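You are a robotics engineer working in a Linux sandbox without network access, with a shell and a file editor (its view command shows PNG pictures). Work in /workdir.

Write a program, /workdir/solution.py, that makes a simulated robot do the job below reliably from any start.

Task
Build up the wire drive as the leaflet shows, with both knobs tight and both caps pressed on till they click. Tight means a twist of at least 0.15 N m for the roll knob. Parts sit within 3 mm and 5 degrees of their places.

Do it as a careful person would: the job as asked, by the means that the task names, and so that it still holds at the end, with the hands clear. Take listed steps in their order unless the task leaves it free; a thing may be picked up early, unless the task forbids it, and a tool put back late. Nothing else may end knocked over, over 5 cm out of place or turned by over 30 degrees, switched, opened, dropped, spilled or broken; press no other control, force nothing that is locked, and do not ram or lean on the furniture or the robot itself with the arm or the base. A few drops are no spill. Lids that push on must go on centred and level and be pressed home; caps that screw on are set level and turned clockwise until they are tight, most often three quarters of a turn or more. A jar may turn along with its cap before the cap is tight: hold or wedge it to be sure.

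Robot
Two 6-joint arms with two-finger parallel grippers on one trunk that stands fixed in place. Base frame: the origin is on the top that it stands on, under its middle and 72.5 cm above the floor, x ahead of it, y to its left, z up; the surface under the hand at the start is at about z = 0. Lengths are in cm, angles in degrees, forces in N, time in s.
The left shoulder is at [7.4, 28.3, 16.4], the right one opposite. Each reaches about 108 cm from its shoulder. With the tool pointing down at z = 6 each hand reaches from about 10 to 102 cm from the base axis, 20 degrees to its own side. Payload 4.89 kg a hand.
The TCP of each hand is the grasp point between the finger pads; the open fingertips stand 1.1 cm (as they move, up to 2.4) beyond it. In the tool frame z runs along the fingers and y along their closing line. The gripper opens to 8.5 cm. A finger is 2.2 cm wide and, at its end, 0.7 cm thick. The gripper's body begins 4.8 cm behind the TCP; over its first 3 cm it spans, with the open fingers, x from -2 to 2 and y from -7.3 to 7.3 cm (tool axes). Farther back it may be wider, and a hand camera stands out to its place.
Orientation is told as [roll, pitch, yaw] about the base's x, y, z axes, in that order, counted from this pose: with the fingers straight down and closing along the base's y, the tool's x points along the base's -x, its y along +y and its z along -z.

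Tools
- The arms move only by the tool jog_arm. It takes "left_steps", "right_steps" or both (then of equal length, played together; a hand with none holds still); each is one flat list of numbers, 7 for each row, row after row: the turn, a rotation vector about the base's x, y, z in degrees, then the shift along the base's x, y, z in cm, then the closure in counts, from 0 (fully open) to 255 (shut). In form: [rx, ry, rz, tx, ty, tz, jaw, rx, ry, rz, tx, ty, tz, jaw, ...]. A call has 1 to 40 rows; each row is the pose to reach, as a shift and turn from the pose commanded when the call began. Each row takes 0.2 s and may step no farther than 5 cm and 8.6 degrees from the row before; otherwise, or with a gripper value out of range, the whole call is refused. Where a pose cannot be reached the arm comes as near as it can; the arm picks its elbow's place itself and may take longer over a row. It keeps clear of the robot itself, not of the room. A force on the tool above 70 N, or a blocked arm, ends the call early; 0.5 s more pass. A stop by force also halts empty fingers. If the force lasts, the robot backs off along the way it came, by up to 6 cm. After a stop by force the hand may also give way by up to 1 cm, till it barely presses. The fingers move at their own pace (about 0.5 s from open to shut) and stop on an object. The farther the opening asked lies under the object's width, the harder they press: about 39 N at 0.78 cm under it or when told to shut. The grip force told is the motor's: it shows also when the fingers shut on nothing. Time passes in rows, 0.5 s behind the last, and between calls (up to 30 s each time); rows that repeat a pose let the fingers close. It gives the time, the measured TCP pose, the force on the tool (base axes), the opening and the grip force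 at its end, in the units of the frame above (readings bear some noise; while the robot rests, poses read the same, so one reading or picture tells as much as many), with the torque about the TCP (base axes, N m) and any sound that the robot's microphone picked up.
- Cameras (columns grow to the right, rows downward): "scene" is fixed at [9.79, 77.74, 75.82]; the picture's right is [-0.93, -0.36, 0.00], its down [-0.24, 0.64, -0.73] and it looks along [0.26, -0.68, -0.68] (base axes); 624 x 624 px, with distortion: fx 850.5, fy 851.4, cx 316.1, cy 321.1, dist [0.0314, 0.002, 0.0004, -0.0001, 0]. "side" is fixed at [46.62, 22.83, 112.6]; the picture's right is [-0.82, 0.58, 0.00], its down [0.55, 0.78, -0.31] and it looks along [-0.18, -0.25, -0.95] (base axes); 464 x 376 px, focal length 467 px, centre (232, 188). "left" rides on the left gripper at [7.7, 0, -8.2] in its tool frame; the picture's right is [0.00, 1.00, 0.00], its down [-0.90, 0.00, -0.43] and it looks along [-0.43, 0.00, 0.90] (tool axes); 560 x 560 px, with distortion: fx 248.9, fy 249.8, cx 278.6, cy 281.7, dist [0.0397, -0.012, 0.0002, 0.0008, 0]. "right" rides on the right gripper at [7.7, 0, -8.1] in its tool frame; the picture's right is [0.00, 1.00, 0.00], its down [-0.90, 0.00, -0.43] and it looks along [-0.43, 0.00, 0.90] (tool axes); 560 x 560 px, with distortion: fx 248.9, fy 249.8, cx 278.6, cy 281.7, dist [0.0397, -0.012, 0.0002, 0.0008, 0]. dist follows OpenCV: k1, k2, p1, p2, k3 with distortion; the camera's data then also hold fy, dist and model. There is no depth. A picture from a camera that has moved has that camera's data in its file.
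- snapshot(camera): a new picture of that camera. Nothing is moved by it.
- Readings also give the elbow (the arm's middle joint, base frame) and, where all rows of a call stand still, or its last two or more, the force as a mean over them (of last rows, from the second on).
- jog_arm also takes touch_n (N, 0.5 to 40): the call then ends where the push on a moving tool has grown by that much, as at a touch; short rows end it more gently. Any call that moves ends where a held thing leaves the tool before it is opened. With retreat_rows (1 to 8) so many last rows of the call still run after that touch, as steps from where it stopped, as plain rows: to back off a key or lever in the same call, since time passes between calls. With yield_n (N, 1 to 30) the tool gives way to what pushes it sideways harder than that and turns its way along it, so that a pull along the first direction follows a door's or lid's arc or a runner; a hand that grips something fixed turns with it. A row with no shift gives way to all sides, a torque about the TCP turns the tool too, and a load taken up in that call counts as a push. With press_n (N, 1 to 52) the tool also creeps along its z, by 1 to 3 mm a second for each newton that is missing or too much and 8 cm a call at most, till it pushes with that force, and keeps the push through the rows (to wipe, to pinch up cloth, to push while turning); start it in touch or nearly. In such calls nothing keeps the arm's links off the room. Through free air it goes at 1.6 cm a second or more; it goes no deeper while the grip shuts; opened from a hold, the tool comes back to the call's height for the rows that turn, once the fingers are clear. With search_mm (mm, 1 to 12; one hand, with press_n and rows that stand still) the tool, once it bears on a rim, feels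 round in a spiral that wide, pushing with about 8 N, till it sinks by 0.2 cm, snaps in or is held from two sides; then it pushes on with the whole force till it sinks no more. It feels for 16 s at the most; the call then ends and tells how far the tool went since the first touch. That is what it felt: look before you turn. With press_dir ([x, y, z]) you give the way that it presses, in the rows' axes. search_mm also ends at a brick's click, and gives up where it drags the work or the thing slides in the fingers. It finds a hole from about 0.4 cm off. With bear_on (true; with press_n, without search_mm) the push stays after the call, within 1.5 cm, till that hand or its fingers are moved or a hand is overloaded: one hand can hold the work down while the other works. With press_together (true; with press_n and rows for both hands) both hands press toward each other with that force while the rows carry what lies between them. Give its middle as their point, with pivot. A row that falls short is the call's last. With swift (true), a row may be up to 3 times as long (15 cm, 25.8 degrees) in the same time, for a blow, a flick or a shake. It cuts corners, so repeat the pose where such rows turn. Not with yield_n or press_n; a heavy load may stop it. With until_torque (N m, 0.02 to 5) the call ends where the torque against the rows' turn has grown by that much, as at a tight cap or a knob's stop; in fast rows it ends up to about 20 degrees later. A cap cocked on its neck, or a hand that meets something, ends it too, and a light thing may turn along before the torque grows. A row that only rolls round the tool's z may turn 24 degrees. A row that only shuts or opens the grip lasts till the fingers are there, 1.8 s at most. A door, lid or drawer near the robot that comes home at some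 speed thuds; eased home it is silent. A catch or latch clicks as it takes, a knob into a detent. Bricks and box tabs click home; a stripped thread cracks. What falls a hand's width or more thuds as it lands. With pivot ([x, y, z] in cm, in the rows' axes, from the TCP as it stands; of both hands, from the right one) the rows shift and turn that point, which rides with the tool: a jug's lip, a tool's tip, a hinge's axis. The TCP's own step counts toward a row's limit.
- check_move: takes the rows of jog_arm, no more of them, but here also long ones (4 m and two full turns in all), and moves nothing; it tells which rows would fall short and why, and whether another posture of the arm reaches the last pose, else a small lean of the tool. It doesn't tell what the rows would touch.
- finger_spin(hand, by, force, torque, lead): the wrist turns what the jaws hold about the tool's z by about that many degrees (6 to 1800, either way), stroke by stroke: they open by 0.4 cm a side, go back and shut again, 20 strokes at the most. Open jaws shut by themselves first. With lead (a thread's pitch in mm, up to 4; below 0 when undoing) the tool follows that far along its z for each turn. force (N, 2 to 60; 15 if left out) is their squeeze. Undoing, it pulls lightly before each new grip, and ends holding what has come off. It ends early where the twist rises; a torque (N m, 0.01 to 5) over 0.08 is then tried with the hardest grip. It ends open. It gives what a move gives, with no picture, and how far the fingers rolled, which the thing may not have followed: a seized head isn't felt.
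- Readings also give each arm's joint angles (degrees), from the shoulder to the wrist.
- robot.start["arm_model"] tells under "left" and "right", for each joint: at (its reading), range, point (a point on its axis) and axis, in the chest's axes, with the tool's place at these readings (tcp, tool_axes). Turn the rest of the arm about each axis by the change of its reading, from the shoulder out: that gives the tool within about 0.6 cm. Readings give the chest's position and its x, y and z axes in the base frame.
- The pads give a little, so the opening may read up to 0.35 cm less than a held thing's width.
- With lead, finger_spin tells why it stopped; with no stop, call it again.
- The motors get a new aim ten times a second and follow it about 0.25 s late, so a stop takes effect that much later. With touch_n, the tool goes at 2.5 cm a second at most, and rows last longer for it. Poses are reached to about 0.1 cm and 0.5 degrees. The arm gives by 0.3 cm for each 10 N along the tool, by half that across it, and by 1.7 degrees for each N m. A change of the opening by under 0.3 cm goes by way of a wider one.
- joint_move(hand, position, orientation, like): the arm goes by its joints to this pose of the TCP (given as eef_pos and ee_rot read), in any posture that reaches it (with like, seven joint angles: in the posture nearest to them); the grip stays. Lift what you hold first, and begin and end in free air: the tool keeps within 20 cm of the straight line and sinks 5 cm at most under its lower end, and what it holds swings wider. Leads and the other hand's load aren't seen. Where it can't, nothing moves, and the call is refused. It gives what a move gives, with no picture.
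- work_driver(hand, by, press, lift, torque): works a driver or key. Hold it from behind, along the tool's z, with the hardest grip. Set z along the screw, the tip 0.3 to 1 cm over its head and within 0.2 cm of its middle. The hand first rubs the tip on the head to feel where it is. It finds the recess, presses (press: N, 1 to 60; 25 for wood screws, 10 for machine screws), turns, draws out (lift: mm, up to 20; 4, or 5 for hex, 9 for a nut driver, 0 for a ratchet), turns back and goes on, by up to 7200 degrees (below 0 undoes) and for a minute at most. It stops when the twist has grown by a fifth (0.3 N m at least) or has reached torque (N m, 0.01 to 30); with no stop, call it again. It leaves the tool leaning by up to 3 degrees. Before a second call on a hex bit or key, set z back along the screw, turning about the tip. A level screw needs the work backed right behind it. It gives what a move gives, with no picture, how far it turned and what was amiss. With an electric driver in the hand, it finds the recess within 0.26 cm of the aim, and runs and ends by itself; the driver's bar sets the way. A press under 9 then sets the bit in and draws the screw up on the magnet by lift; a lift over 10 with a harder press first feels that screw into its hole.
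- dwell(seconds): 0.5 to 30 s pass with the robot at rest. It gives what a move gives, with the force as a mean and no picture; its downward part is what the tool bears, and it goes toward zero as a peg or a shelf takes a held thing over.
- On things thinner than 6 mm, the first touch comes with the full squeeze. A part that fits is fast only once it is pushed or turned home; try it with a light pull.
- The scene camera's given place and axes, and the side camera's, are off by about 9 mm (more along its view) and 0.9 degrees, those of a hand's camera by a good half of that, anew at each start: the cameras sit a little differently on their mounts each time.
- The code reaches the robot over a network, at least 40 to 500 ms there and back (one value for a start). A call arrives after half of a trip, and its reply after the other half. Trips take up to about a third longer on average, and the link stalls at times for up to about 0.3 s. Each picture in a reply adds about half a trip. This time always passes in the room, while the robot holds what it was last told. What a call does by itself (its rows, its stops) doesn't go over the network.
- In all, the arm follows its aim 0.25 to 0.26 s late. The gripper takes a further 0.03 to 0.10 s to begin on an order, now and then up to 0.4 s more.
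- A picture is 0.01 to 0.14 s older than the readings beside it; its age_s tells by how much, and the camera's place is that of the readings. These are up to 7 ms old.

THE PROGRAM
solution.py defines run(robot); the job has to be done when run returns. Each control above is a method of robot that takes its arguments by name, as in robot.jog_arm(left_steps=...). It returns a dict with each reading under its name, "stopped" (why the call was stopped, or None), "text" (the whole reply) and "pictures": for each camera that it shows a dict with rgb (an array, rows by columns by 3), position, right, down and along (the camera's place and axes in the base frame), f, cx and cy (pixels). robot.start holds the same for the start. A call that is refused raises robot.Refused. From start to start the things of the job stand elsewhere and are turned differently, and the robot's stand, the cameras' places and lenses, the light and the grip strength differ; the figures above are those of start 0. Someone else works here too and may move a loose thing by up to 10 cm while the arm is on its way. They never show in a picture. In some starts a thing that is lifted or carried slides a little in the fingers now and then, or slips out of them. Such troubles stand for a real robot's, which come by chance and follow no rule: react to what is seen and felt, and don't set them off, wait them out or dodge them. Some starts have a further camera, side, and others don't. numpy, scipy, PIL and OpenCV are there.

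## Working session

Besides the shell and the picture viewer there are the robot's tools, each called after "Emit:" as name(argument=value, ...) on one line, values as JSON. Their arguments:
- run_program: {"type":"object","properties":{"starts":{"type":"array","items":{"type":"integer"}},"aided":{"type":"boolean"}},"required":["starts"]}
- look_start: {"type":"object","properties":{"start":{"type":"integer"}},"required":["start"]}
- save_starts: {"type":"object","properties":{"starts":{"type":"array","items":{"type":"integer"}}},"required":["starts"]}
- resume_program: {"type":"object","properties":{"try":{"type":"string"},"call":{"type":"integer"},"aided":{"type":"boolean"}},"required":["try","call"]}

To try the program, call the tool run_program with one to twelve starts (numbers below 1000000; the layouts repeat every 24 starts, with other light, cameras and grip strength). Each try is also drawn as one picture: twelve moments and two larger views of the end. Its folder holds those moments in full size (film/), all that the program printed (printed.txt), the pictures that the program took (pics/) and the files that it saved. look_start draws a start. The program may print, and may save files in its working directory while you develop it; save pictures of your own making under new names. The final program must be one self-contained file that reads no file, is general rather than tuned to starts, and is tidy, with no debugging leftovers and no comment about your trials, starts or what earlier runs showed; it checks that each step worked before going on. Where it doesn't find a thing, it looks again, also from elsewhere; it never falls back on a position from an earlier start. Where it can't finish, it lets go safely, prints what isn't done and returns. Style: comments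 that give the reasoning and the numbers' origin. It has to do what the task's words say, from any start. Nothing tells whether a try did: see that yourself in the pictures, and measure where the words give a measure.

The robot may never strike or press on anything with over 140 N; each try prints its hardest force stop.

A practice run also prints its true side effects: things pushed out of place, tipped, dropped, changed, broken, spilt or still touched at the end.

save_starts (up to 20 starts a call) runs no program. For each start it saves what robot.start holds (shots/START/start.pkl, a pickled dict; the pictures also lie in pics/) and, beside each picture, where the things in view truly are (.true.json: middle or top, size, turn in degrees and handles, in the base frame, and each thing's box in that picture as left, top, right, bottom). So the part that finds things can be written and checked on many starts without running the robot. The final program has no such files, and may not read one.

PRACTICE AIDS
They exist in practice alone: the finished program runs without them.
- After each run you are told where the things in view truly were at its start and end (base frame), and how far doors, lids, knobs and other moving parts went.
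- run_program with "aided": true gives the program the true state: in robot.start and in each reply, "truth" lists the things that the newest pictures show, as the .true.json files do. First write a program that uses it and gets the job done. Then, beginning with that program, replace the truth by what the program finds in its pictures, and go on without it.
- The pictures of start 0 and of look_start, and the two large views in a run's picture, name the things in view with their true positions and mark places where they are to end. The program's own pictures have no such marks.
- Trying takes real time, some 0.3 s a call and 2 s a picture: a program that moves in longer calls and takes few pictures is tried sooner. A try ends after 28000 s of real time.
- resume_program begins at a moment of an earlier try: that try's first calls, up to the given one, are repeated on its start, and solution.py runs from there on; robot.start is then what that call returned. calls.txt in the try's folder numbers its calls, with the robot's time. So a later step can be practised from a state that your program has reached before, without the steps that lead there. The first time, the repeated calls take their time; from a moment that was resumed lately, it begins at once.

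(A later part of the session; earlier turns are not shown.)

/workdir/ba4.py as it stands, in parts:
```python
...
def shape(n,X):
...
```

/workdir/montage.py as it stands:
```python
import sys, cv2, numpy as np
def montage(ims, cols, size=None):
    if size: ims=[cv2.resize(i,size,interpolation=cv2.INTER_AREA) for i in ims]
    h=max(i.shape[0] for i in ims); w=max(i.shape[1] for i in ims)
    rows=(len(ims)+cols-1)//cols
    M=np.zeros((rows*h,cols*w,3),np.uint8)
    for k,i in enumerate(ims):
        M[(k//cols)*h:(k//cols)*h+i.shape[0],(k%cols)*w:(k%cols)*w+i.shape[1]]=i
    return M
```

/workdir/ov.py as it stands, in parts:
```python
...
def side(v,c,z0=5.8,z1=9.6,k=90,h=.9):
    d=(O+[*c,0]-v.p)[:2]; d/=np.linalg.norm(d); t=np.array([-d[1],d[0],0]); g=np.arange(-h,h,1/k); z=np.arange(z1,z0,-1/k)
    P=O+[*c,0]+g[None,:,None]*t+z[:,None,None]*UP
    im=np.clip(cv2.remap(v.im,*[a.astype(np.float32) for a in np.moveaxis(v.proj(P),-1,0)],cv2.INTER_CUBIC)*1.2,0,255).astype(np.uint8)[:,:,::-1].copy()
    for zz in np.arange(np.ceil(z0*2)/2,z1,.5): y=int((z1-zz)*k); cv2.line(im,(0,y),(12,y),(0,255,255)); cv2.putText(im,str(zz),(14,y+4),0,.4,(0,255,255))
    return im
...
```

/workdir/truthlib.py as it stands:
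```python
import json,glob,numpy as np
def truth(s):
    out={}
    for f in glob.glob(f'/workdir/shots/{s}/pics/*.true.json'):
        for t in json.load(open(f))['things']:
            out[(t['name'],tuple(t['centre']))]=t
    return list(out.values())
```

Emit:
run_program(starts=[0], aided=true)

```text
start 0: the program ran to its end; ended at 300 s after 112 calls; force stops 0; side effects: none; picture: runs/008_start0/film.png
truly, at the start (base frame, cm): wire guide middle [35.4, 25.8, 1.2], turned -77.0 degrees; wire guide middle [17.5, 22.4, 1.2], turned -33.0 degrees; wire guide middle [37.9, 21.1, 1.2], turned 71.0 degrees; roll spacer middle [26.6, 21.8, 0.4], turned -59.0 degrees; drive roll middle [32.4, 17.4, 0.6], turned 1.0 degrees; pressure arm middle [11.0, 11.8, 1.5], turned -116.0 degrees; pressure roll middle [40.0, 15.6, 0.6], turned 32.0 degrees; roll spacer middle [15.2, 0.9, 0.4], turned 17.0 degrees; drive roll middle [21.9, -25.9, 0.6], turned -174.0 degrees; pressure arm middle [33.7, -25.6, 1.5], turned 175.0 degrees; pressure roll middle [27.9, -34.3, 0.6], turned 45.0 degrees; drive guard middle [52.1, -25.8, 1.4], turned 12.0 degrees; roll knob middle [18.5, 10.9, 0.8], turned 13.0 degrees; axle cap middle [3.4, 12.6, 0.7], turned -160.0 degrees; roll knob middle [14.5, -14.7, 0.8], turned 111.0 degrees; axle cap middle [46.5, -3.9, 0.7], turned 105.0 degrees
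truly, at the end (base frame, cm): wire guide middle [35.4, 25.8, 1.2], turned -77.0 degrees; wire guide middle [17.5, 22.4, 1.2], turned -33.0 degrees; wire guide middle [37.9, 21.1, 1.2], turned 71.0 degrees; roll spacer middle [28.0, 3.6, 6.4], turned -104.0 degrees; drive roll middle [28.0, 3.7, 7.4], turned 0.0 degrees; pressure arm middle [33.1, 5.6, 7.5], turned 49.0 degrees; pressure roll middle [31.5, 3.7, 7.4], turned 47.0 degrees; roll spacer middle [15.2, 0.9, 0.4], turned 17.0 degrees; drive roll middle [21.9, -25.9, 0.6], turned -174.0 degrees; pressure arm middle [33.7, -25.6, 1.5], turned 175.0 degrees; pressure roll middle [27.9, -34.3, 0.6], turned 45.0 degrees; drive guard middle [30.6, 0.1, 12.0], turned -90.0 degrees; roll knob middle [28.0, 3.7, 8.8], turned -5.0 degrees; axle cap middle [3.4, 12.6, 0.7], turned -160.0 degrees; roll knob middle [14.5, -14.7, 0.8], turned 111.0 degrees; axle cap middle [46.5, -3.9, 0.7], turned 105.0 degrees
p 4.02 38.8 71.8 ['stopped in row 15 (left hand): touch']
 search [27.93  3.66  9.52] [27.93, 3.66, 9.52] [0.2, -0.5, -0.1] F [0.1, -0.2, 2.4] [-0.05, -0.03, 0.0] gap 4.02 38.5 76.5 ['the left tool went since the first touch: [-0.18, -0.05, -1.14]', 'stopped in row 3 (left hand): it sank and bears again, or is held from two sides; the commanded pose is now the measured one']
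 open [27.93  3.66  9.52] [27.92, 3.66, 9.52] [0.2, -0.5, 0.0] F [-0.3, -0.3, 0.2] [0.01, 0.0, 0.03] gap 4.54 0.2 77.6 []
press grip [40.03 15.55  2.59] [40.02, 15.51, 2.48] [0.2, -0.5, 0.0] F [-1.0, 0.5, -0.8] [0.01, -0.02, 0.03] gap 3.0 38.5 87.5 []
press seat tcp z 9.28
 down [31.54  3.69  8.98] [31.48, 3.64, 9.28] [0.1, -0.7, 15.0] F [-0.7, -1.8, 7.8] [0.11, 0.0, 0.03] gap 3.0 38.9 97.9 []
 open [31.54  3.69  8.98] [31.48, 3.64, 9.28] [0.2, -0.6, 15.0] F [0.7, 0.1, 0.1] [-0.04, 0.04, -0.01] gap 3.49 0.1 99.5 []
knob grip [18.46 10.93  2.93] [18.49, 10.92, 2.95] [0.2, -0.5, 0.1] F [-0.3, -0.2, -0.8] [0.01, 0.0, 0.0] gap 2.32 38.6 109.1 []
knob seat tcp z 10.95
 down [27.96  3.69 11.59] [27.95, 3.67, 11.59] [0.2, -0.6, 0.0] F [0.4, -0.1, 0.3] [0.03, -0.05, 0.01] gap 2.32 38.4 117.9 ['stopped in row 11 (left hand): touch']
 knob [27.96  3.69 11.59] [27.94, 3.67, 11.59] [0.3, -0.6, 0.1] F [2.9, 0.3, 0.4] [0.04, -0.06, -0.05] gap 2.32 38.6 119.2 []
 spin [27.96  3.69 11.59] [27.9, 3.71, 11.21] [-0.1, 0.3, 179.7] F [-0.2, 1.5, -0.4] [-0.01, 0.03, 0.04] gap 3.55 0.0 179.6 ['fingers rolled: 1080.0', 'strokes: 7']
 spin [27.96  3.69 11.59] [27.97, 3.7, 10.99] [0.6, 0.7, 179.2] F [0.3, 0.2, -0.2] [-0.02, 0.01, 0.0] gap 3.55 0.0 246.2 ['fingers rolled: 1080.0', 'strokes: 7']
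 spin [27.96  3.69 11.59] [27.99, 3.68, 11.0] [-0.1, -0.6, -20.1] F [0.3, -0.8, -0.4] [-0.02, 0.0, -0.02] gap 3.55 0.2 265.6 ['fingers rolled: 11.0', 'strokes: 2', 'stopped: the twist at the wrist rose to the torque asked for']
 open [27.99  3.68 11.  ] [27.99, 3.68, 11.0] [-0.1, -0.6, -20.1] F [0.4, 0.2, 0.1] [0.02, -0.02, 0.02] gap 2.91 0.0 267.0 []
guard grip [ 52.08 -25.75   3.28] [52.28, -25.52, 3.52] [0.0, 0.0, 102.2] F [0.7, -0.7, 0.4] [-0.04, -0.09, 0.01] gap 2.42 39.4 281.6 []
guard seat tcp z 14.12
 down [ 3.060e+01 -1.000e-02  1.409e+01] [30.81, 0.09, 14.09] [0.0, 0.0, 0.1] F [-1.0, -0.3, -1.7] [-0.04, -0.05, 0.0] gap 2.42 38.6 292.8 ['stopped in row 13 (right hand): touch']
 open [ 3.060e+01 -1.000e-02  1.409e+01] [30.76, 0.18, 14.1] [0.0, 0.0, 0.1] F [0.1, -0.8, 1.0] [0.0, -0.02, -0.01] gap 2.88 0.0 294.2 []
```

```bash
cd /workdir && head -n 20 runs/008_start0/printed.txt | cut -c1-900; grep -n "spin" runs/008_start0/calls.txt | cut -c1-300
```

```text
CHK [[30, 0, 20], [30, 0, 5]] {'stopped': None, 'text': 'every row is in reach', 'every row is in reach': '', 'pictures': {}}
CHK [[20, 0, 20], [0, 0, 20]] {'stopped': None, 'text': "right hand would fall short: row 2 (row 2: the arm would meet the robot's body; short by 6.7 cm and 0.0 degrees; no clear posture reaches the last pose from here; it does with the tool turned by [-15.0, 0.0, 0.0] degrees about the base axes)", 'right hand would fall short': "row 2 (row 2: the arm would meet the robot's body; short by 6.7 cm and 0.0 degrees; no clear posture reaches the last pose from here; it does with the tool turned by [-15.0, 0.0, 0.0] degrees about the base axes)", 'pictures': {}}
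CHK [[20, 0, 20], [7, 0, 20], [7, 0, 3]] {'stopped': None, 'text': "right hand would fall short: row 3 (row 3: the arm would meet the robot's body; short by 15.6 cm and 0.0 degrees; no clear posture reaches the last pose from here; it does with the tool turned by [-30.0, 0.0, 0.0] degrees about the base axes)", 'right hand would fall short': "row 3 (row 3: the arm would meet the robot's body; short by 15.6 cm and 0.0 degrees; no clear posture reaches the last pose from here; it does with the tool turned by [-30.0, 0.0, 0.0] degrees about the base axes)", 'pictures': {}}
CHK [[21.9, -25.9, 20], [21.9, -25.9, 2.5], [30, 0, 20]] {'stopped': None, 'text': "right hand would fall short: row 2 (row 2: the arm would meet the robot's body; short by 6.3 cm and 0.0 degrees; another posture of the arm reaches the last pose)", 'right hand would fall short': "row 2 (row 2: the arm would meet the robot's body; short by 6.3 cm and 0.0 degrees; another posture of the arm reaches the last pose)", 'pictures': {}}
CHK [[35, 32, 30]] {'stopped': None, 'text': 'right hand would fall short: row 1 (row 1: the arm would meet the other arm; short by 8.1 cm and 0.0 degrees; no clear posture reaches the last pose from here; it does with the tool turned by [21.0, 21.0, 0.0] degrees about the base axes)', 'right hand would fall short': 'row 1 (row 1: the arm would meet the other arm; short by 8.1 cm and 0.0 degrees; no clear posture reaches the last pose from here; it does with the tool turned by [21.0, 21.0, 0.0] degrees about the base axes)', 'pictures': {}}
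CHK [[30, 0, 20]] {'stopped': None, 'text': 'right hand would fall short: row 1 (row 1: joint 6 at its end (1 is at the shoulder); short by 3.6 cm and 15.0 degrees; another posture of the arm reaches the last pose)', 'right hand would fall short': 'row 1 (row 1: joint 6 at its end (1 is at the shoulder); short by 3.6 cm and 15.0 degrees; another posture of the arm reaches the last pose)', 'pictures': {}}
FAR [26.58 21.82  3.52] [26.15, 21.65, 3.73] [0.1, 0.0, -45.0] F [0.5, 0.4, -0.6] [-0.04, -0.03, 0.0] gap 4.24 0.1 10.1 []
spacer grip [26.58 21.82  2.52] [26.47, 21.75, 2.49] [0.1, 0.1, -45.0] F [0.2, 0.4, -0.6] [0.02, -0.01, 0.03] gap 2.53 37.9 13.2 []
spacer seat tcp z 8.49
 down [27.96  3.69  8.19] [27.96, 3.66, 8.45] [0.0, 0.0, -89.8] F [-1.5, 1.1, 8.8] [0.04, 0.13, 0.02] gap 2.53 38.8 25.2 []
 open [27.96  3.69  8.19] [27.96, 3.66, 8.46] [0.2, 0.0, -89.8] F [0.1, 0.1, 0.2] [-0.02, 0.02, -0.01] gap 3.13 0.0 26.9 []
arm grip [10.44 10.55  2.56] [10.51, 10.48, 2.53] [0.1, -0.2, -115.4] F [-0.5, 0.7, -0.5] [0.02, 0.02, -0.02] gap 1.8 38.8 36.9 []
arm seat tcp z 8.53
 down [34.04  6.68  8.52] [34.09, 6.7, 8.52] [-0.1, -0.1, 49.8] F [-0.6, 1.1, -0.2] [0.03, 0.01, -0.02] gap 1.8 38.8 50.2 ['stopped in row 17 (left hand): touch']
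 open [34.04  6.68  8.52] [34.04, 6.67, 8.52] [-0.1, -0.1, 49.8] F [-0.2, -0.6, 0.1] [0.0, 0.02, 0.02] gap 2.31 0.1 51.5 []
drive grip [32.41 17.36  2.49] [32.34, 17.38, 2.7] [0.0, 0.0, 1.2] F [1.0, 0.2, 0.3] [0.02, 0.03, 0.0] gap 4.02 38.7 62.0 []
drive seat tcp z 9.5
 down [27.96  3.69 10.64] [28.12, 3.71, 10.64] [0.0, -0.2, 0.0] F [-1.0, -0.4, 0.4] [0.0, -0.02, 0.0] gap 4.02 38.8 71.8 ['stopped in row 15 (left hand): touch']
 search [27.93  3.66  9.52] [27.93, 3.66, 9.52] [0.2, -0.5, -0.1] F [0.1, -0.2, 2.4] [-0.05, -0.03, 0.0] gap 4.02 38.5 76.5 ['the left tool went since the first touch: [-0.18, -0.05, -1.14]', 'stopped in row 3 (left hand): it sank and bears again, or is held from two sides; the commanded pose is now the measured one']
 open [27.93  3.66  9.52] [27.92, 3.66, 9.52] [0.2, -0.5, 0.0] F [-0.3, -0.3, 0.2] [0.01, 0.0, 0.03] gap 4.54 0.2 77.6 []
88:88 179.6 s finger_spin
89:89 246.2 s finger_spin
90:90 265.6 s finger_spin
```

```bash
cd /workdir && python -c "
import pickle,cv2
from montage import *
L=pickle.load(open('runs/008_start0/log.pkl','rb'))
print([(i,l['tag']) for i,l in enumerate(L)])
ims=[L[i]['pic']['rgb'][:,:,::-1] for i in (10,13,14,18,24,25,26,28,29)]
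cv2.imwrite('v/a.png',montage([i[100:480,60:500] for i in ims],3))
"
```

```text
[(0, 'spacer pre'), (1, 'spacer grip'), (2, 'spacer lift'), (3, 'spacer over'), (4, 'spacer done'), (5, 'arm pre'), (6, 'arm grip'), (7, 'arm lift'), (8, 'arm over'), (9, 'arm done'), (10, 'drive pre'), (11, 'drive grip'), (12, 'drive lift'), (13, 'drive over'), (14, 'drive done'), (15, 'press pre'), (16, 'press grip'), (17, 'press lift'), (18, 'press over'), (19, 'press done'), (20, 'knob pre'), (21, 'knob grip'), (22, 'knob lift'), (23, 'knob over'), (24, 'knob on'), (25, 'knob done'), (26, 'guard pre'), (27, 'guard grip'), (28, 'guard lift'), (29, 'guard over'), (30, 'guard done')]
```

View /workdir/v/a.png

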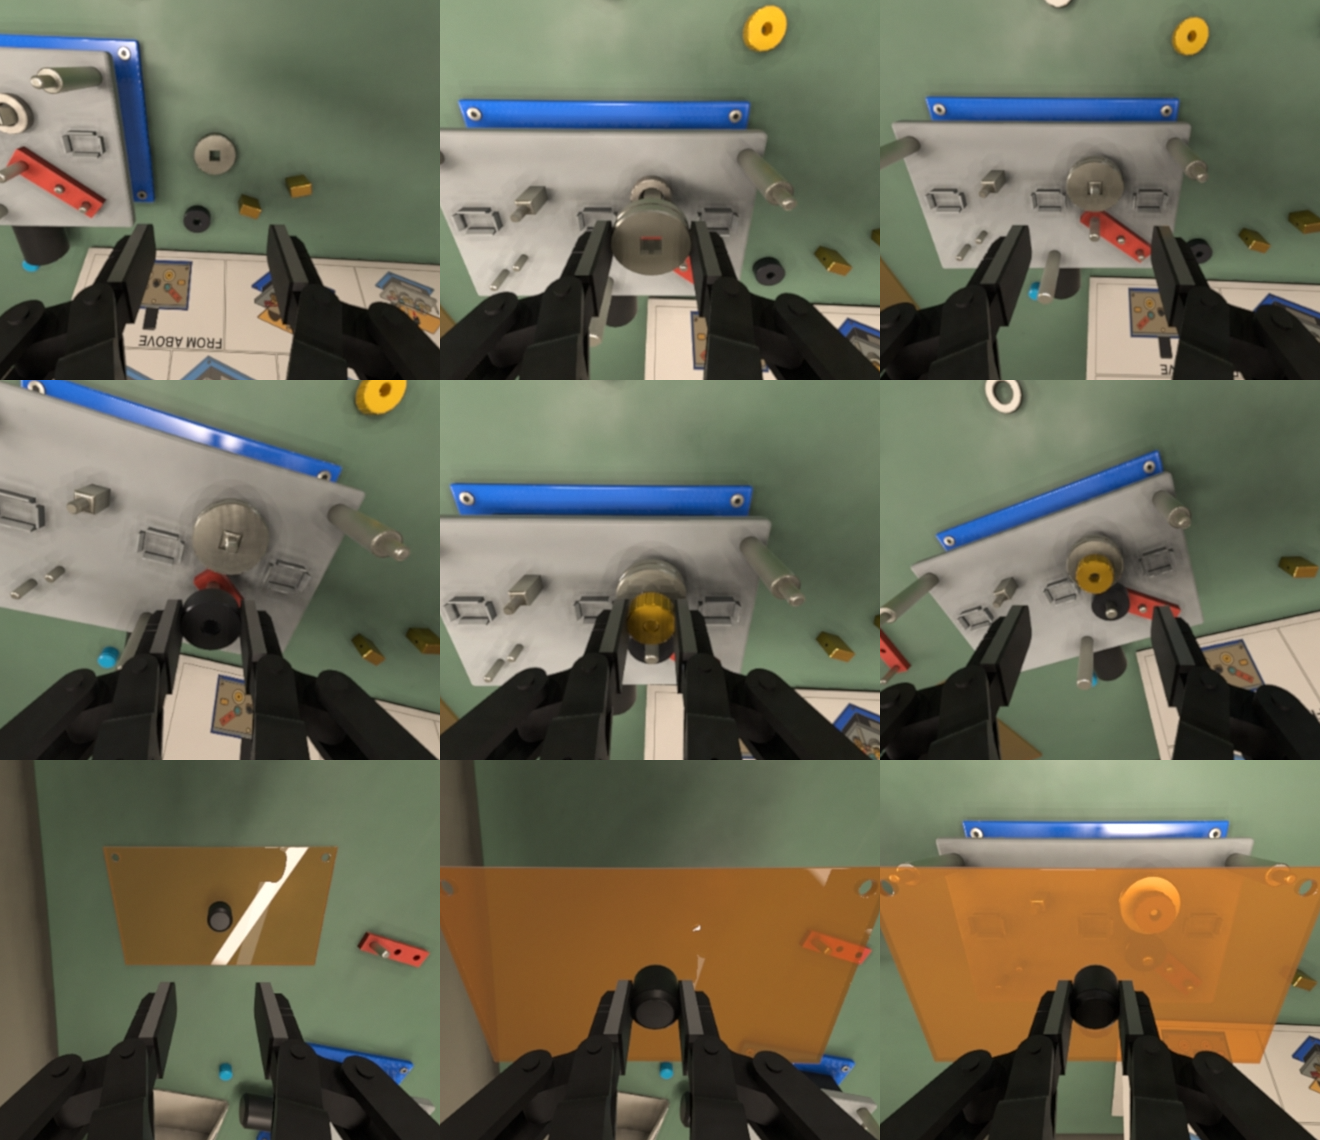

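```bash
cd /workdir && python -c "
from truthlib import truth
import numpy as np,pickle
out=[];m=[]
for s in range(24):
    d=pickle.load(open(f'shots/{s}/start.pkl','rb'))
    print(s,np.round(d['left_eef_pos']).astype(int),np.round(d['right_eef_pos']).astype(int),d['chest position'][2],end=' | ' if s%3<2 else '\n')
    for t in truth(s):
        c=np.array(t['centre'][:2])
        for sg in(1,-1):
            r=c-[6,42*sg]
            if np.hypot(*r)<24: out.append((round(np.hypot(*(c-[6,-42*sg]))),s,t['name'].split()[-1],round(np.hypot(*r)),round(np.degrees(np.arctan2(-r[1]*sg,r[0]))),'L' if sg>0 else 'R'))
        if np.hypot(*c)<14: m.append((s,t['name'].split()[-1],*np.round(c).astype(int).tolist()))
print(len(out)); print(sorted(out)[::-1]); print(m)
"
```

```text
0 [46 33 39] [ 46 -11  38] 16.39 | 1 [60 20 34] [ 47 -30  39] 16.41 | 2 [53 18 37] [ 59 -33  34] 16.41
3 [55 11 31] [ 64 -43  31] 16.38 | 4 [52 21 31] [ 62 -29  35] 16.4 | 5 [52 21 40] [ 67 -38  29] 16.39
6 [47  4 40] [ 60 -51  36] 16.4 | 7 [58 34 38] [ 54 -16  30] 16.41 | 8 [46 39 30] [56 -2 33] 16.39
9 [50 25 33] [ 51 -24  37] 16.4 | 10 [55 11 29] [ 62 -47  32] 16.38 | 11 [56  3 30] [ 50 -35  30] 16.39
12 [56  3 31] [ 45 -40  34] 16.39 | 13 [53 18 30] [ 59 -30  30] 16.39 | 14 [51 23 31] [ 49 -27  36] 16.4
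15 [56 35 38] [ 53 -18  38] 16.38 | 16 [39 -4 33] [ 30 -77  36] 16.41 | 17 [55 32 29] [47 -9 36] 16.41
18 [49 36 34] [47 -6 39] 16.4 | 19 [54 16 37] [ 51 -23  35] 16.41 | 20 [56  6 32] [ 57 -46  33] 16.41
21 [56 -2 35] [ 44 -68  39] 16.4 | 22 [56  2 35] [ 42 -52  39] 16.4 | 23 [61 30 36] [ 49 -26  39] 16.39
55
[(88, 16, 'guide', 12, -13, 'R'), (87, 21, 'knob', 15, -8, 'R'), (87, 12, 'roll', 19, -2, 'R'), (86, 22, 'arm', 22, 3, 'R'), (86, 13, 'roll', 20, 0, 'R'), (86, 3, 'spacer', 23, 2, 'R'), (85, 14, 'arm', 16, 3, 'R'), (84, 16, 'roll', 18, 7, 'R'), (82, 17, 'roll', 21, 13, 'L'), (82, 10, 'spacer', 18, 12, 'R'), (81, 20, 'roll', 14, 19, 'R'), (80, 18, 'spacer', 24, 18, 'R'), (79, 22, 'roll', 12, 29, 'R'), (79, 0, 'roll', 23, 19, 'R'), (78, 23, 'cap', 20, 26, 'R'), (78, 22, 'guide', 23, 23, 'R'), (77, 16, 'arm', 22, 26, 'R'), (76, 15, 'arm', 23, 27, 'L'), (76, 7, 'cap', 17, 33, 'R'), (75, 17, 'cap', 17, 36, 'R'), (75, 12, 'cap', 21, 31, 'R'), (75, 5, 'knob', 15, 39, 'R'), (75, 3, 'roll', 18, 36, 'R'), (74, 11, 'arm', 16, 44, 'R'), (74, 10, 'guide', 21, 35, 'R'), (74, 9, 'roll', 23, 33, 'L'), (73, 20, 'spacer', 20, 39, 'R'), (73, 7, 'roll', 18, 41, 'L'), (73, 1, 'spacer', 23, 36, 'R'), (72, 22, 'roll', 21, 40, 'R'), (72, 18, 'knob', 22, 41, 'L'), (71, 11, 'roll', 13, 79, 'R'), (71, 1, 'cap', 14, 82, 'R'), (70, 18, 'arm', 21, 48, 'R'), (70, 15, 'cap', 21, 47, 'R'), (70, 0, 'roll', 23, 45, 'R'), (69, 21, 'guide', 15, 76, 'R'), (69, 14, 'guide', 15, 80, 'R'), (69, 5, 'spacer', 20, 52, 'R'), (68, 9, 'spacer', 24, 50, 'L'), (68, 4, 'arm', 21, 55, 'R'), (68, 2, 'guide', 20, 59, 'R'), (67, 23, 'roll', 21, 61, 'L'), (67, 12, 'spacer', 17, 82, 'R'), (66, 17, 'guide', 18, 76, 'L'), (66, 16, 'spacer', 22, 59, 'R'), (66, 8, 'arm', 19, 82, 'L'), (65, 7, 'guide', 20, 74, 'R'), (65, 0,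 'guide', 23, 60, 'L'), (64, 14, 'knob', 20, 94, 'R'), (64, 12, 'guide', 23, 63, 'L'), (64, 9, 'arm', 20, 93, 'R'), (63, 19, 'roll', 23, 70, 'R'), (63, 3, 'arm', 23, 71, 'R'), (62, 11, 'spacer', 23, 76, 'R')]
[(0, 'cap', 3, 13), (1, 'guide', 13, -1), (1, 'spacer', 6, -6), (1, 'cap', 9, 4), (1, 'knob', 13, -5), (2, 'roll', 13, 2), (4, 'roll', 12, -1), (5, 'roll', 10, -7), (6, 'roll', 8, -6), (9, 'guide', -1, -12), (9, 'roll', 11, 2), (13, 'guide', 5, -12), (13, 'guide', 4, 11), (14, 'roll', 4, 9), (14, 'spacer', 10, 3), (14, 'roll', 10, -7), (15, 'guide', 9, 5), (16, 'arm', 11, -3), (17, 'roll', 8, -10), (18, 'guide', 10, -9)]
```

```bash
cd /workdir && python -c "
import pickle,cv2
from montage import *
ims=[pickle.load(open(f'shots/{s}/start.pkl','rb'))['pictures']['scene']['rgb'][:,:,::-1] for s in range(12,24)]
cv2.imwrite('v/a.png',montage(ims,4,(400,400)))
"
```

```text
(no output)
```

View /workdir/v/a.png

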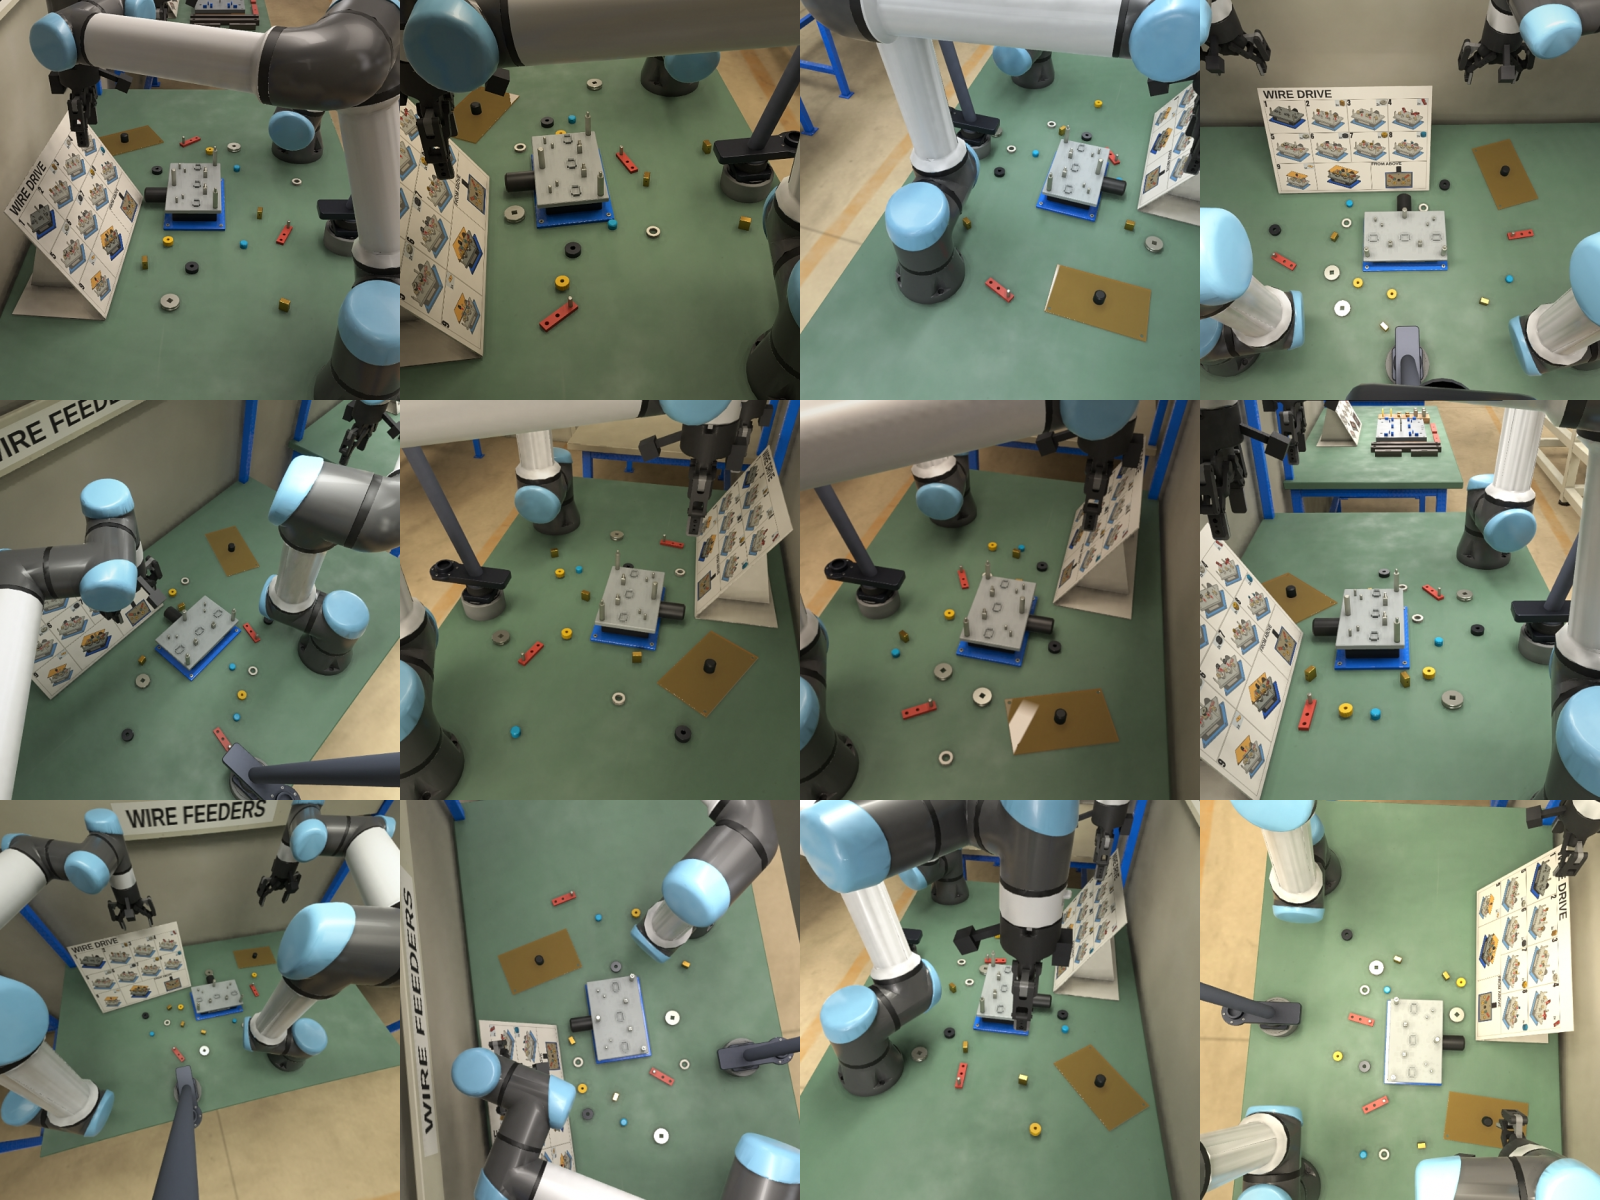

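```bash
mkdir -p /workdir/src && cd /workdir && cat > src/p1_core.py <<'EOF'
"""Builds up the wire drive with two arms, guided by the two hand cameras.

Lengths are in cm and angles in degrees, in the robot's base frame (the bench top is z = 0).
"""
from dataclasses import dataclass, field

import cv2
import numpy as np
from scipy.spatial.transform import Rotation

UP = np.array([0.0, 0.0, 1.0])


class Failed(Exception):
    """A step did not work; the message says what was seen or felt."""


# ---------------------------------------------------------------------------- frames

def turn(axis, degrees):
    return Rotation.from_euler(axis, degrees, degrees=True).as_matrix()


def wrap(angle, period=360.0):
    return (angle + period / 2) % period - period / 2


def frame(position, rotation=np.eye(3)):
    pose = np.eye(4)
    pose[:3, :3], pose[:3, 3] = rotation, position
    return pose


def upright(x, y, z, yaw):
    return frame([x, y, z], turn('z', yaw))


def apply(pose, points):
    return np.asarray(points, float) @ pose[:3, :3].T + pose[:3, 3]


def inverse(pose):
    return frame(-pose[:3, :3].T @ pose[:3, 3], pose[:3, :3].T)


def nudge(step):
    """A small motion from six numbers: the shift, then a rotation vector in radians."""
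    return frame(step[:3], Rotation.from_rotvec(step[3:6]).as_matrix())


def yaw_of(pose):
    return np.degrees(np.arctan2(-pose[0, 1], pose[1, 1]))


def tilt_of(pose):
    return np.degrees(np.arccos(np.clip(pose[2, 2], -1, 1)))


FINGERS_DOWN = np.diag([-1.0, 1.0, -1.0])


def tool_pose(x, y, z, yaw, lean=0.0):
    """The fingers close along the yaw's y; lean tips them toward the camera's side."""
    return frame([x, y, z], turn('z', yaw) @ turn('y', lean) @ FINGERS_DOWN)


# ---------------------------------------------------------------------------- pictures

# The hand camera in the tool frame, from the robot's description: it looks 25.6 degrees inward.
CAMERA_MOUNT = frame([7.7, 0.0, -8.2], turn('y', -25.57) @ turn('z', 90))


class View:
    """A hand camera's picture, placed by the tool's measured pose and the hand's mount."""

    def __init__(self, picture, arm):
        self.arm, self.tool, self.gap = arm, arm.measured.copy(), arm.gap
        self.rgb = np.asarray(picture['rgb'], np.float32)
        self.size = self.rgb.shape[0]
        # The given centre counts from the picture's corner, array indices from a pixel's middle.
        self.focal = np.array([picture['f'], picture.get('fy', picture['f'])])
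        self.centre = np.array([picture['cx'], picture['cy']]) - 0.5
        self.dist = np.array(picture.get('dist', np.zeros(5)), float)

    @property
    def pose(self):
        return self.tool @ self.arm.mount

    @property
    def eye(self):
        return self.pose[:3, 3]

    def project(self, points, pose=None):
        local = apply(inverse(self.pose if pose is None else pose), points)
        depth = np.maximum(local[..., 2], 0.1)
        x, y = local[..., 0] / depth, local[..., 1] / depth
        k1, k2, p1, p2 = self.dist[:4]
        r2 = np.minimum(x * x + y * y, 3.0)     # the lens model only holds inside the picture
        gain = 1 + k1 * r2 + k2 * r2 * r2
        return np.stack([x * gain + 2 * p1 * x * y + p2 * (r2 + 2 * x * x),
                         y * gain + 2 * p2 * x * y + p1 * (r2 + 2 * y * y)], -1) * self.focal + self.centre

    def on_level(self, pixels, z):
        """Where the rays of these pixels meet the height z."""
        matrix = np.array([[self.focal[0], 0, self.centre[0]], [0, self.focal[1], self.centre[1]], [0, 0, 1]])
        flat = cv2.undistortPoints(np.asarray(pixels, float).reshape(-1, 1, 2), matrix, self.dist)[:, 0]
        rays = np.c_[flat, np.ones(len(flat))] @ self.pose[:3, :3].T
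        return self.eye + rays * ((z - self.eye[2]) / np.minimum(rays[:, 2], -1e-3))[:, None]


def sample(image, pixels, mode=cv2.INTER_LINEAR):
    """The image's values at an array of (column, row) pairs; zero outside."""
    pixels = np.asarray(pixels, np.float32)
    grid = pixels.reshape(-1, pixels.shape[-2], 2)
    return cv2.remap(image, grid, None, mode).reshape(pixels.shape[:-1] + image.shape[2:])


# ---------------------------------------------------------------------------- arms

OPEN = 8.5


def tip_length(gap):
    """How far the fingertips stand beyond the TCP: the fingers swing forward as they close."""
    return np.interp(gap, [1.8, 2.5, 3.5, 4.5, 5.8, 7.2, 8.5], [2.41, 2.38, 2.3, 2.18, 1.93, 1.55, 1.08])


def between(start, end, stride, swing):
    """Poses from start (left out) to end, at most stride cm and swing degrees apart."""
    spin = Rotation.from_matrix(end[:3, :3] @ start[:3, :3].T).as_rotvec()
    shift = end[:3, 3] - start[:3, 3]
    count = int(max(1, np.ceil(np.linalg.norm(shift) / stride), np.ceil(np.degrees(np.linalg.norm(spin)) / swing)))
    return [frame(start[:3, 3] + shift * k / count, Rotation.from_rotvec(spin * k / count).as_matrix() @ start[:3, :3])
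            for k in range(1, count + 1)]


class Arm:
    """One arm with its gripper and camera. `aim` is the commanded pose, which rows count from."""

    def __init__(self, robot, name):
        self.robot, self.name = robot, name
        self.side = 1 if name == 'left' else -1
        self.base = np.array(robot.start['arm_model'][name]['point'][0][:2])
        self.mount = CAMERA_MOUNT.copy()
        self.jaw = 0.0
        self.read(robot.start)
        self.aim = self.measured.copy()

    def read(self, reply):
        self.reply = reply
        attitude = Rotation.from_euler('xyz', reply[self.name + '_ee_rot'], degrees=True).as_matrix()
        self.measured = frame(reply[self.name + '_eef_pos'], attitude @ FINGERS_DOWN)
        self.gap = reply[self.name + '_finger_gap']
        self.joints = reply[self.name + '_joint angles']
        return reply

    def look(self):
        return View(self.robot.snapshot(camera=self.name)['pictures'][self.name], self)

    def rows(self, poses):
        flat = []
        for pose in poses:
            spin = Rotation.from_matrix(pose[:3, :3] @ self.aim[:3, :3].T).as_rotvec(degrees=True)
            flat += [*spin, *(pose[:3, 3] - self.aim[:3, 3]), self.jaw]
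        return [float(value) for value in flat]
EOF
cat > src/dev_survey.py <<'EOF'

import pickle
def both(robot,arms,goals):
    paths=[between(a.aim,g,4,8) for a,g in zip(arms,goals)]; n=max(map(len,paths))+1
    o=robot.jog_arm(**{a.name+'_steps':a.rows(p+[p[-1]]*(n-len(p))) for a,p in zip(arms,paths)})
    for a,g in zip(arms,goals):
        a.read(o); a.aim=g
        if np.linalg.norm(a.measured[:3,3]-g[:3,3])>.7 or o['stopped']: print('FAR',a.name,g[:3,3],o['text'][-400:]); a.aim=a.measured.copy()
def run(robot):
    arms=[Arm(robot,'left'),Arm(robot,'right')]; LOG=[]
    for x,y,z,lean in((42,36,32,0),(28,36,30,25),(24,13,30,25),(42,13,32,0)):
        both(robot,arms,[tool_pose(x,y*a.side,z,0,lean) for a in arms])
        for a in arms:
            o=robot.snapshot(camera=a.name)
            LOG.append(dict(hand=a.name,pic=o['pictures'][a.name],truth=o.get('truth'),tool=a.measured,gap=a.gap,joints=[b.joints for b in arms]))
    pickle.dump(LOG,open('log.pkl','wb'))
EOF
cat src/p1_core.py src/dev_survey.py > solution.py && python -c "
import solution as S, numpy as np
print(np.round(S.CAMERA_MOUNT,3))"
```

```text
[[ 0.    -0.902 -0.432  7.7  ]
 [ 1.     0.     0.     0.   ]
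 [ 0.    -0.432  0.902 -8.2  ]
 [ 0.     0.     0.     1.   ]]
```

Emit:
run_program(starts=[1], aided=true)

```text
start 1: the program ran to its end; ended at 11 s after 12 calls; force stops 0; side effects: none; picture: runs/009_start1/film.png
truly, at the start (base frame, cm): wire guide middle [32.8, 30.1, 1.2], turned 101.0 degrees; wire guide middle [18.0, 6.4, 1.2], turned 127.0 degrees; wire guide middle [12.6, -0.8, 1.2], turned -176.0 degrees; roll spacer middle [6.2, -5.7, 0.4], turned -8.0 degrees; drive roll middle [24.0, -21.2, 0.6], turned -127.0 degrees; pressure arm middle [30.4, 22.1, 1.5], turned -88.0 degrees; pressure roll middle [8.5, 13.8, 0.6], turned 160.0 degrees; roll spacer middle [24.9, -28.2, 0.4], turned -70.0 degrees; drive roll middle [42.3, -3.6, 0.6], turned 6.0 degrees; pressure arm middle [32.1, -25.0, 1.5], turned -110.0 degrees; pressure roll middle [11.0, -14.8, 0.6], turned -1.0 degrees; drive guard middle [55.9, -26.1, 1.4], turned 96.0 degrees; roll knob middle [44.8, -10.7, 0.8], turned -55.0 degrees; axle cap middle [8.8, 3.7, 0.7], turned -172.0 degrees; roll knob middle [12.7, -4.7, 0.8], turned -121.0 degrees; axle cap middle [7.9, -28.5, 0.7], turned 37.0 degrees
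truly, at the end (base frame, cm): wire guide middle [32.8, 30.1, 1.2], turned 101.0 degrees; wire guide middle [18.0, 6.4, 1.2], turned 127.0 degrees; wire guide middle [12.6, -0.8, 1.2], turned -176.0 degrees; roll spacer middle [6.2, -5.7, 0.4], turned -8.0 degrees; drive roll middle [24.0, -21.2, 0.6], turned -127.0 degrees; pressure arm middle [30.4, 22.1, 1.5], turned -88.0 degrees; pressure roll middle [8.5, 13.8, 0.6], turned 160.0 degrees; roll spacer middle [24.9, -28.2, 0.4], turned -70.0 degrees; drive roll middle [42.3, -3.6, 0.6], turned 6.0 degrees; pressure arm middle [32.1, -25.0, 1.5], turned -110.0 degrees; pressure roll middle [11.0, -14.8, 0.6], turned -1.0 degrees; drive guard middle [55.9, -26.1, 1.4], turned 96.0 degrees; roll knob middle [44.8, -10.7, 0.8], turned -55.0 degrees; axle cap middle [8.8, 3.7, 0.7], turned -172.0 degrees; roll knob middle [12.7, -4.7, 0.8], turned -121.0 degrees; axle cap middle [7.9, -28.5, 0.7], turned 37.0 degrees
```

```bash
cd /workdir && cat runs/009_start1/printed.txt; python -c "
import pickle,cv2
from montage import *
L=pickle.load(open('runs/009_start1/log.pkl','rb'))
cv2.imwrite('v/a.png',montage([l['pic']['rgb'][:420,:,::-1] for l in L[0::2]+L[1::2]],4,(440,330)))
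"
```

```text
(no output)
```

View /workdir/v/a.png

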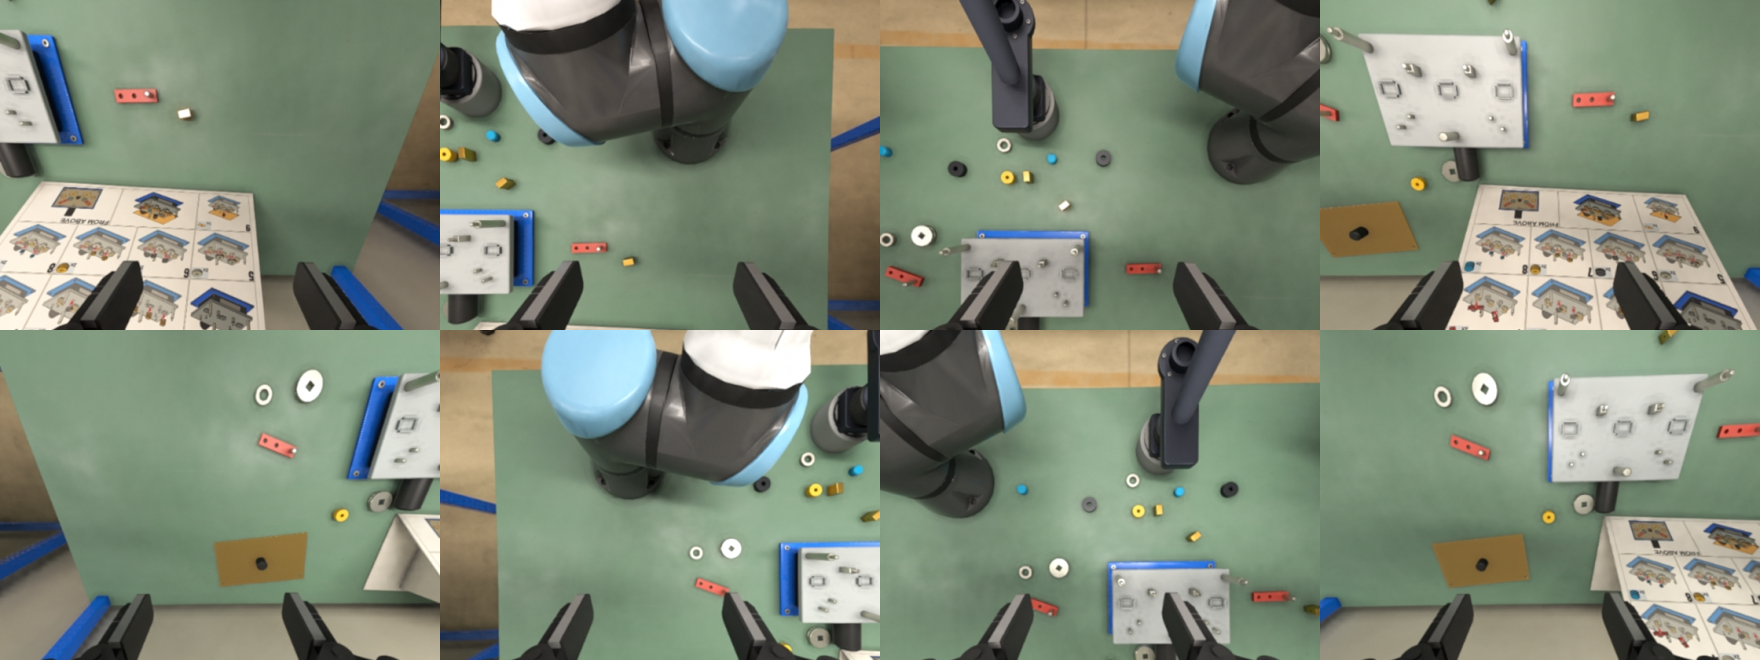

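```bash
cd /workdir && cat > dl.py <<'EOF'
import pickle,glob,cv2,numpy as np,importlib.util,subprocess,os,sys
from montage import montage
from truthlib import truth
np.set_printoptions(suppress=True,linewidth=200,precision=2)
src=''.join(open(f).read() for f in sorted(glob.glob('/workdir/src/p*.py')))
open('/tmp/sol.py','w').write(src); sys.path.insert(0,'/tmp'); import sol as S
class FakeArm:
    def __init__(s,name): s.name=name; s.mount=S.CAMERA_MOUNT.copy(); s.side=1 if name=='left' else -1; s.base=np.array([6,42.*s.side])
def load(run):
    L=pickle.load(open(glob.glob(f'/workdir/runs/{run}*/log.pkl')[0],'rb')); A={n:FakeArm(n) for n in('left','right')}; V=[]
    for l in L:
        a=A[l['hand']]
        if 'tool' not in l:
            r=l['read']; h=l['hand']; l['tool']=S.frame(r[h+'_eef_pos'],S.Rotation.from_euler('xyz',r[h+'_ee_rot'],degrees=True).as_matrix()@S.FINGERS_DOWN); l['gap']=r[h+'_finger_gap']
        a.measured=l['tool']; a.gap=l['gap']; v=S.View(l['pic'],a); v.log=l; v.tag=l.get('tag'); V.append(v)
    return V,A
EOF
python -c "
from dl import *
V,A=load('009')
ims=[]
for v in V[2:]:
    c=cv2.GaussianBlur(v.rgb,(0,0),.7)+8
    g=np.log(c[...,1])-.5*(np.log(c[...,0])+np.log(c[...,2])); w=np.log(c[...,0]/c[...,2])
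    im=np.dstack([g*0,g*0,g*0])+(g*400+100)[...,None]
    ims.append(np.clip(im,0,255).astype(np.uint8)[:420])
cv2.imwrite('v/a.png',montage(ims,3))
for t in truth(1):
    p=np.array(t['centre']); p[2]=t['size'][2] if 'arm' not in t['name'] and 'guard' not in t['name'] else .8
    p[0]+={'roll spacer':1,'drive roll':1.3,'pressure roll':1,'roll knob':.75,'drive guard':4,'pressure arm':0}.get(t['name'],0)
    print(t['name'],[S.sample(v.rgb,v.project([p])).astype(int)[0].tolist() for v in V if (v.project([p])>0).all() and (v.project([p])<[560,340]).all()])
print([np.median(v.rgb[:300].reshape(-1,3),0) for v in V])
"
```

```text
wire guide [[252, 247, 238], [251, 196, 86], [225, 171, 77]]
wire guide [[102, 88, 27], [254, 253, 250], [245, 204, 106]]
wire guide [[107, 93, 30], [133, 160, 131], [255, 248, 165], [202, 178, 105]]
roll spacer [[108, 123, 99], [248, 247, 227], [97, 101, 83], [136, 146, 125]]
drive roll [[255, 255, 255], [255, 255, 254], [252, 249, 239], [243, 238, 215], [100, 113, 93], [105, 114, 98]]
pressure arm [[241, 134, 120], [234, 115, 100], [231, 111, 97], [223, 95, 81]]
pressure roll [[44, 47, 42], [99, 98, 96], [55, 57, 56]]
roll spacer [[102, 112, 94], [221, 222, 208], [75, 84, 69], [155, 150, 135], [100, 116, 97]]
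drive roll [[88, 97, 81], [151, 148, 132], [142, 139, 120], [170, 166, 148]]
pressure arm [[218, 143, 126], [246, 122, 106], [168, 108, 90]]
pressure roll [[68, 68, 70], [47, 53, 45], [107, 114, 105]]
drive guard [[133, 107, 55], [128, 100, 53], [128, 102, 53]]
roll knob [[252, 221, 86], [119, 116, 72], [195, 151, 34]]
axle cap [[41, 141, 172], [129, 160, 132], [70, 189, 229], [96, 169, 179]]
roll knob [[114, 103, 50], [234, 220, 108], [175, 150, 62], [255, 239, 111]]
axle cap [[65, 66, 60], [29, 117, 142], [90, 139, 141]]
[array([114., 130., 109.], dtype=float32), array([131., 154., 128.], dtype=float32), array([113., 128., 105.], dtype=float32), array([136., 156., 128.], dtype=float32), array([117., 137., 110.], dtype=float32), array([128., 152., 122.], dtype=float32), array([130., 148., 122.], dtype=float32), array([128., 150., 125.], dtype=float32)]
```

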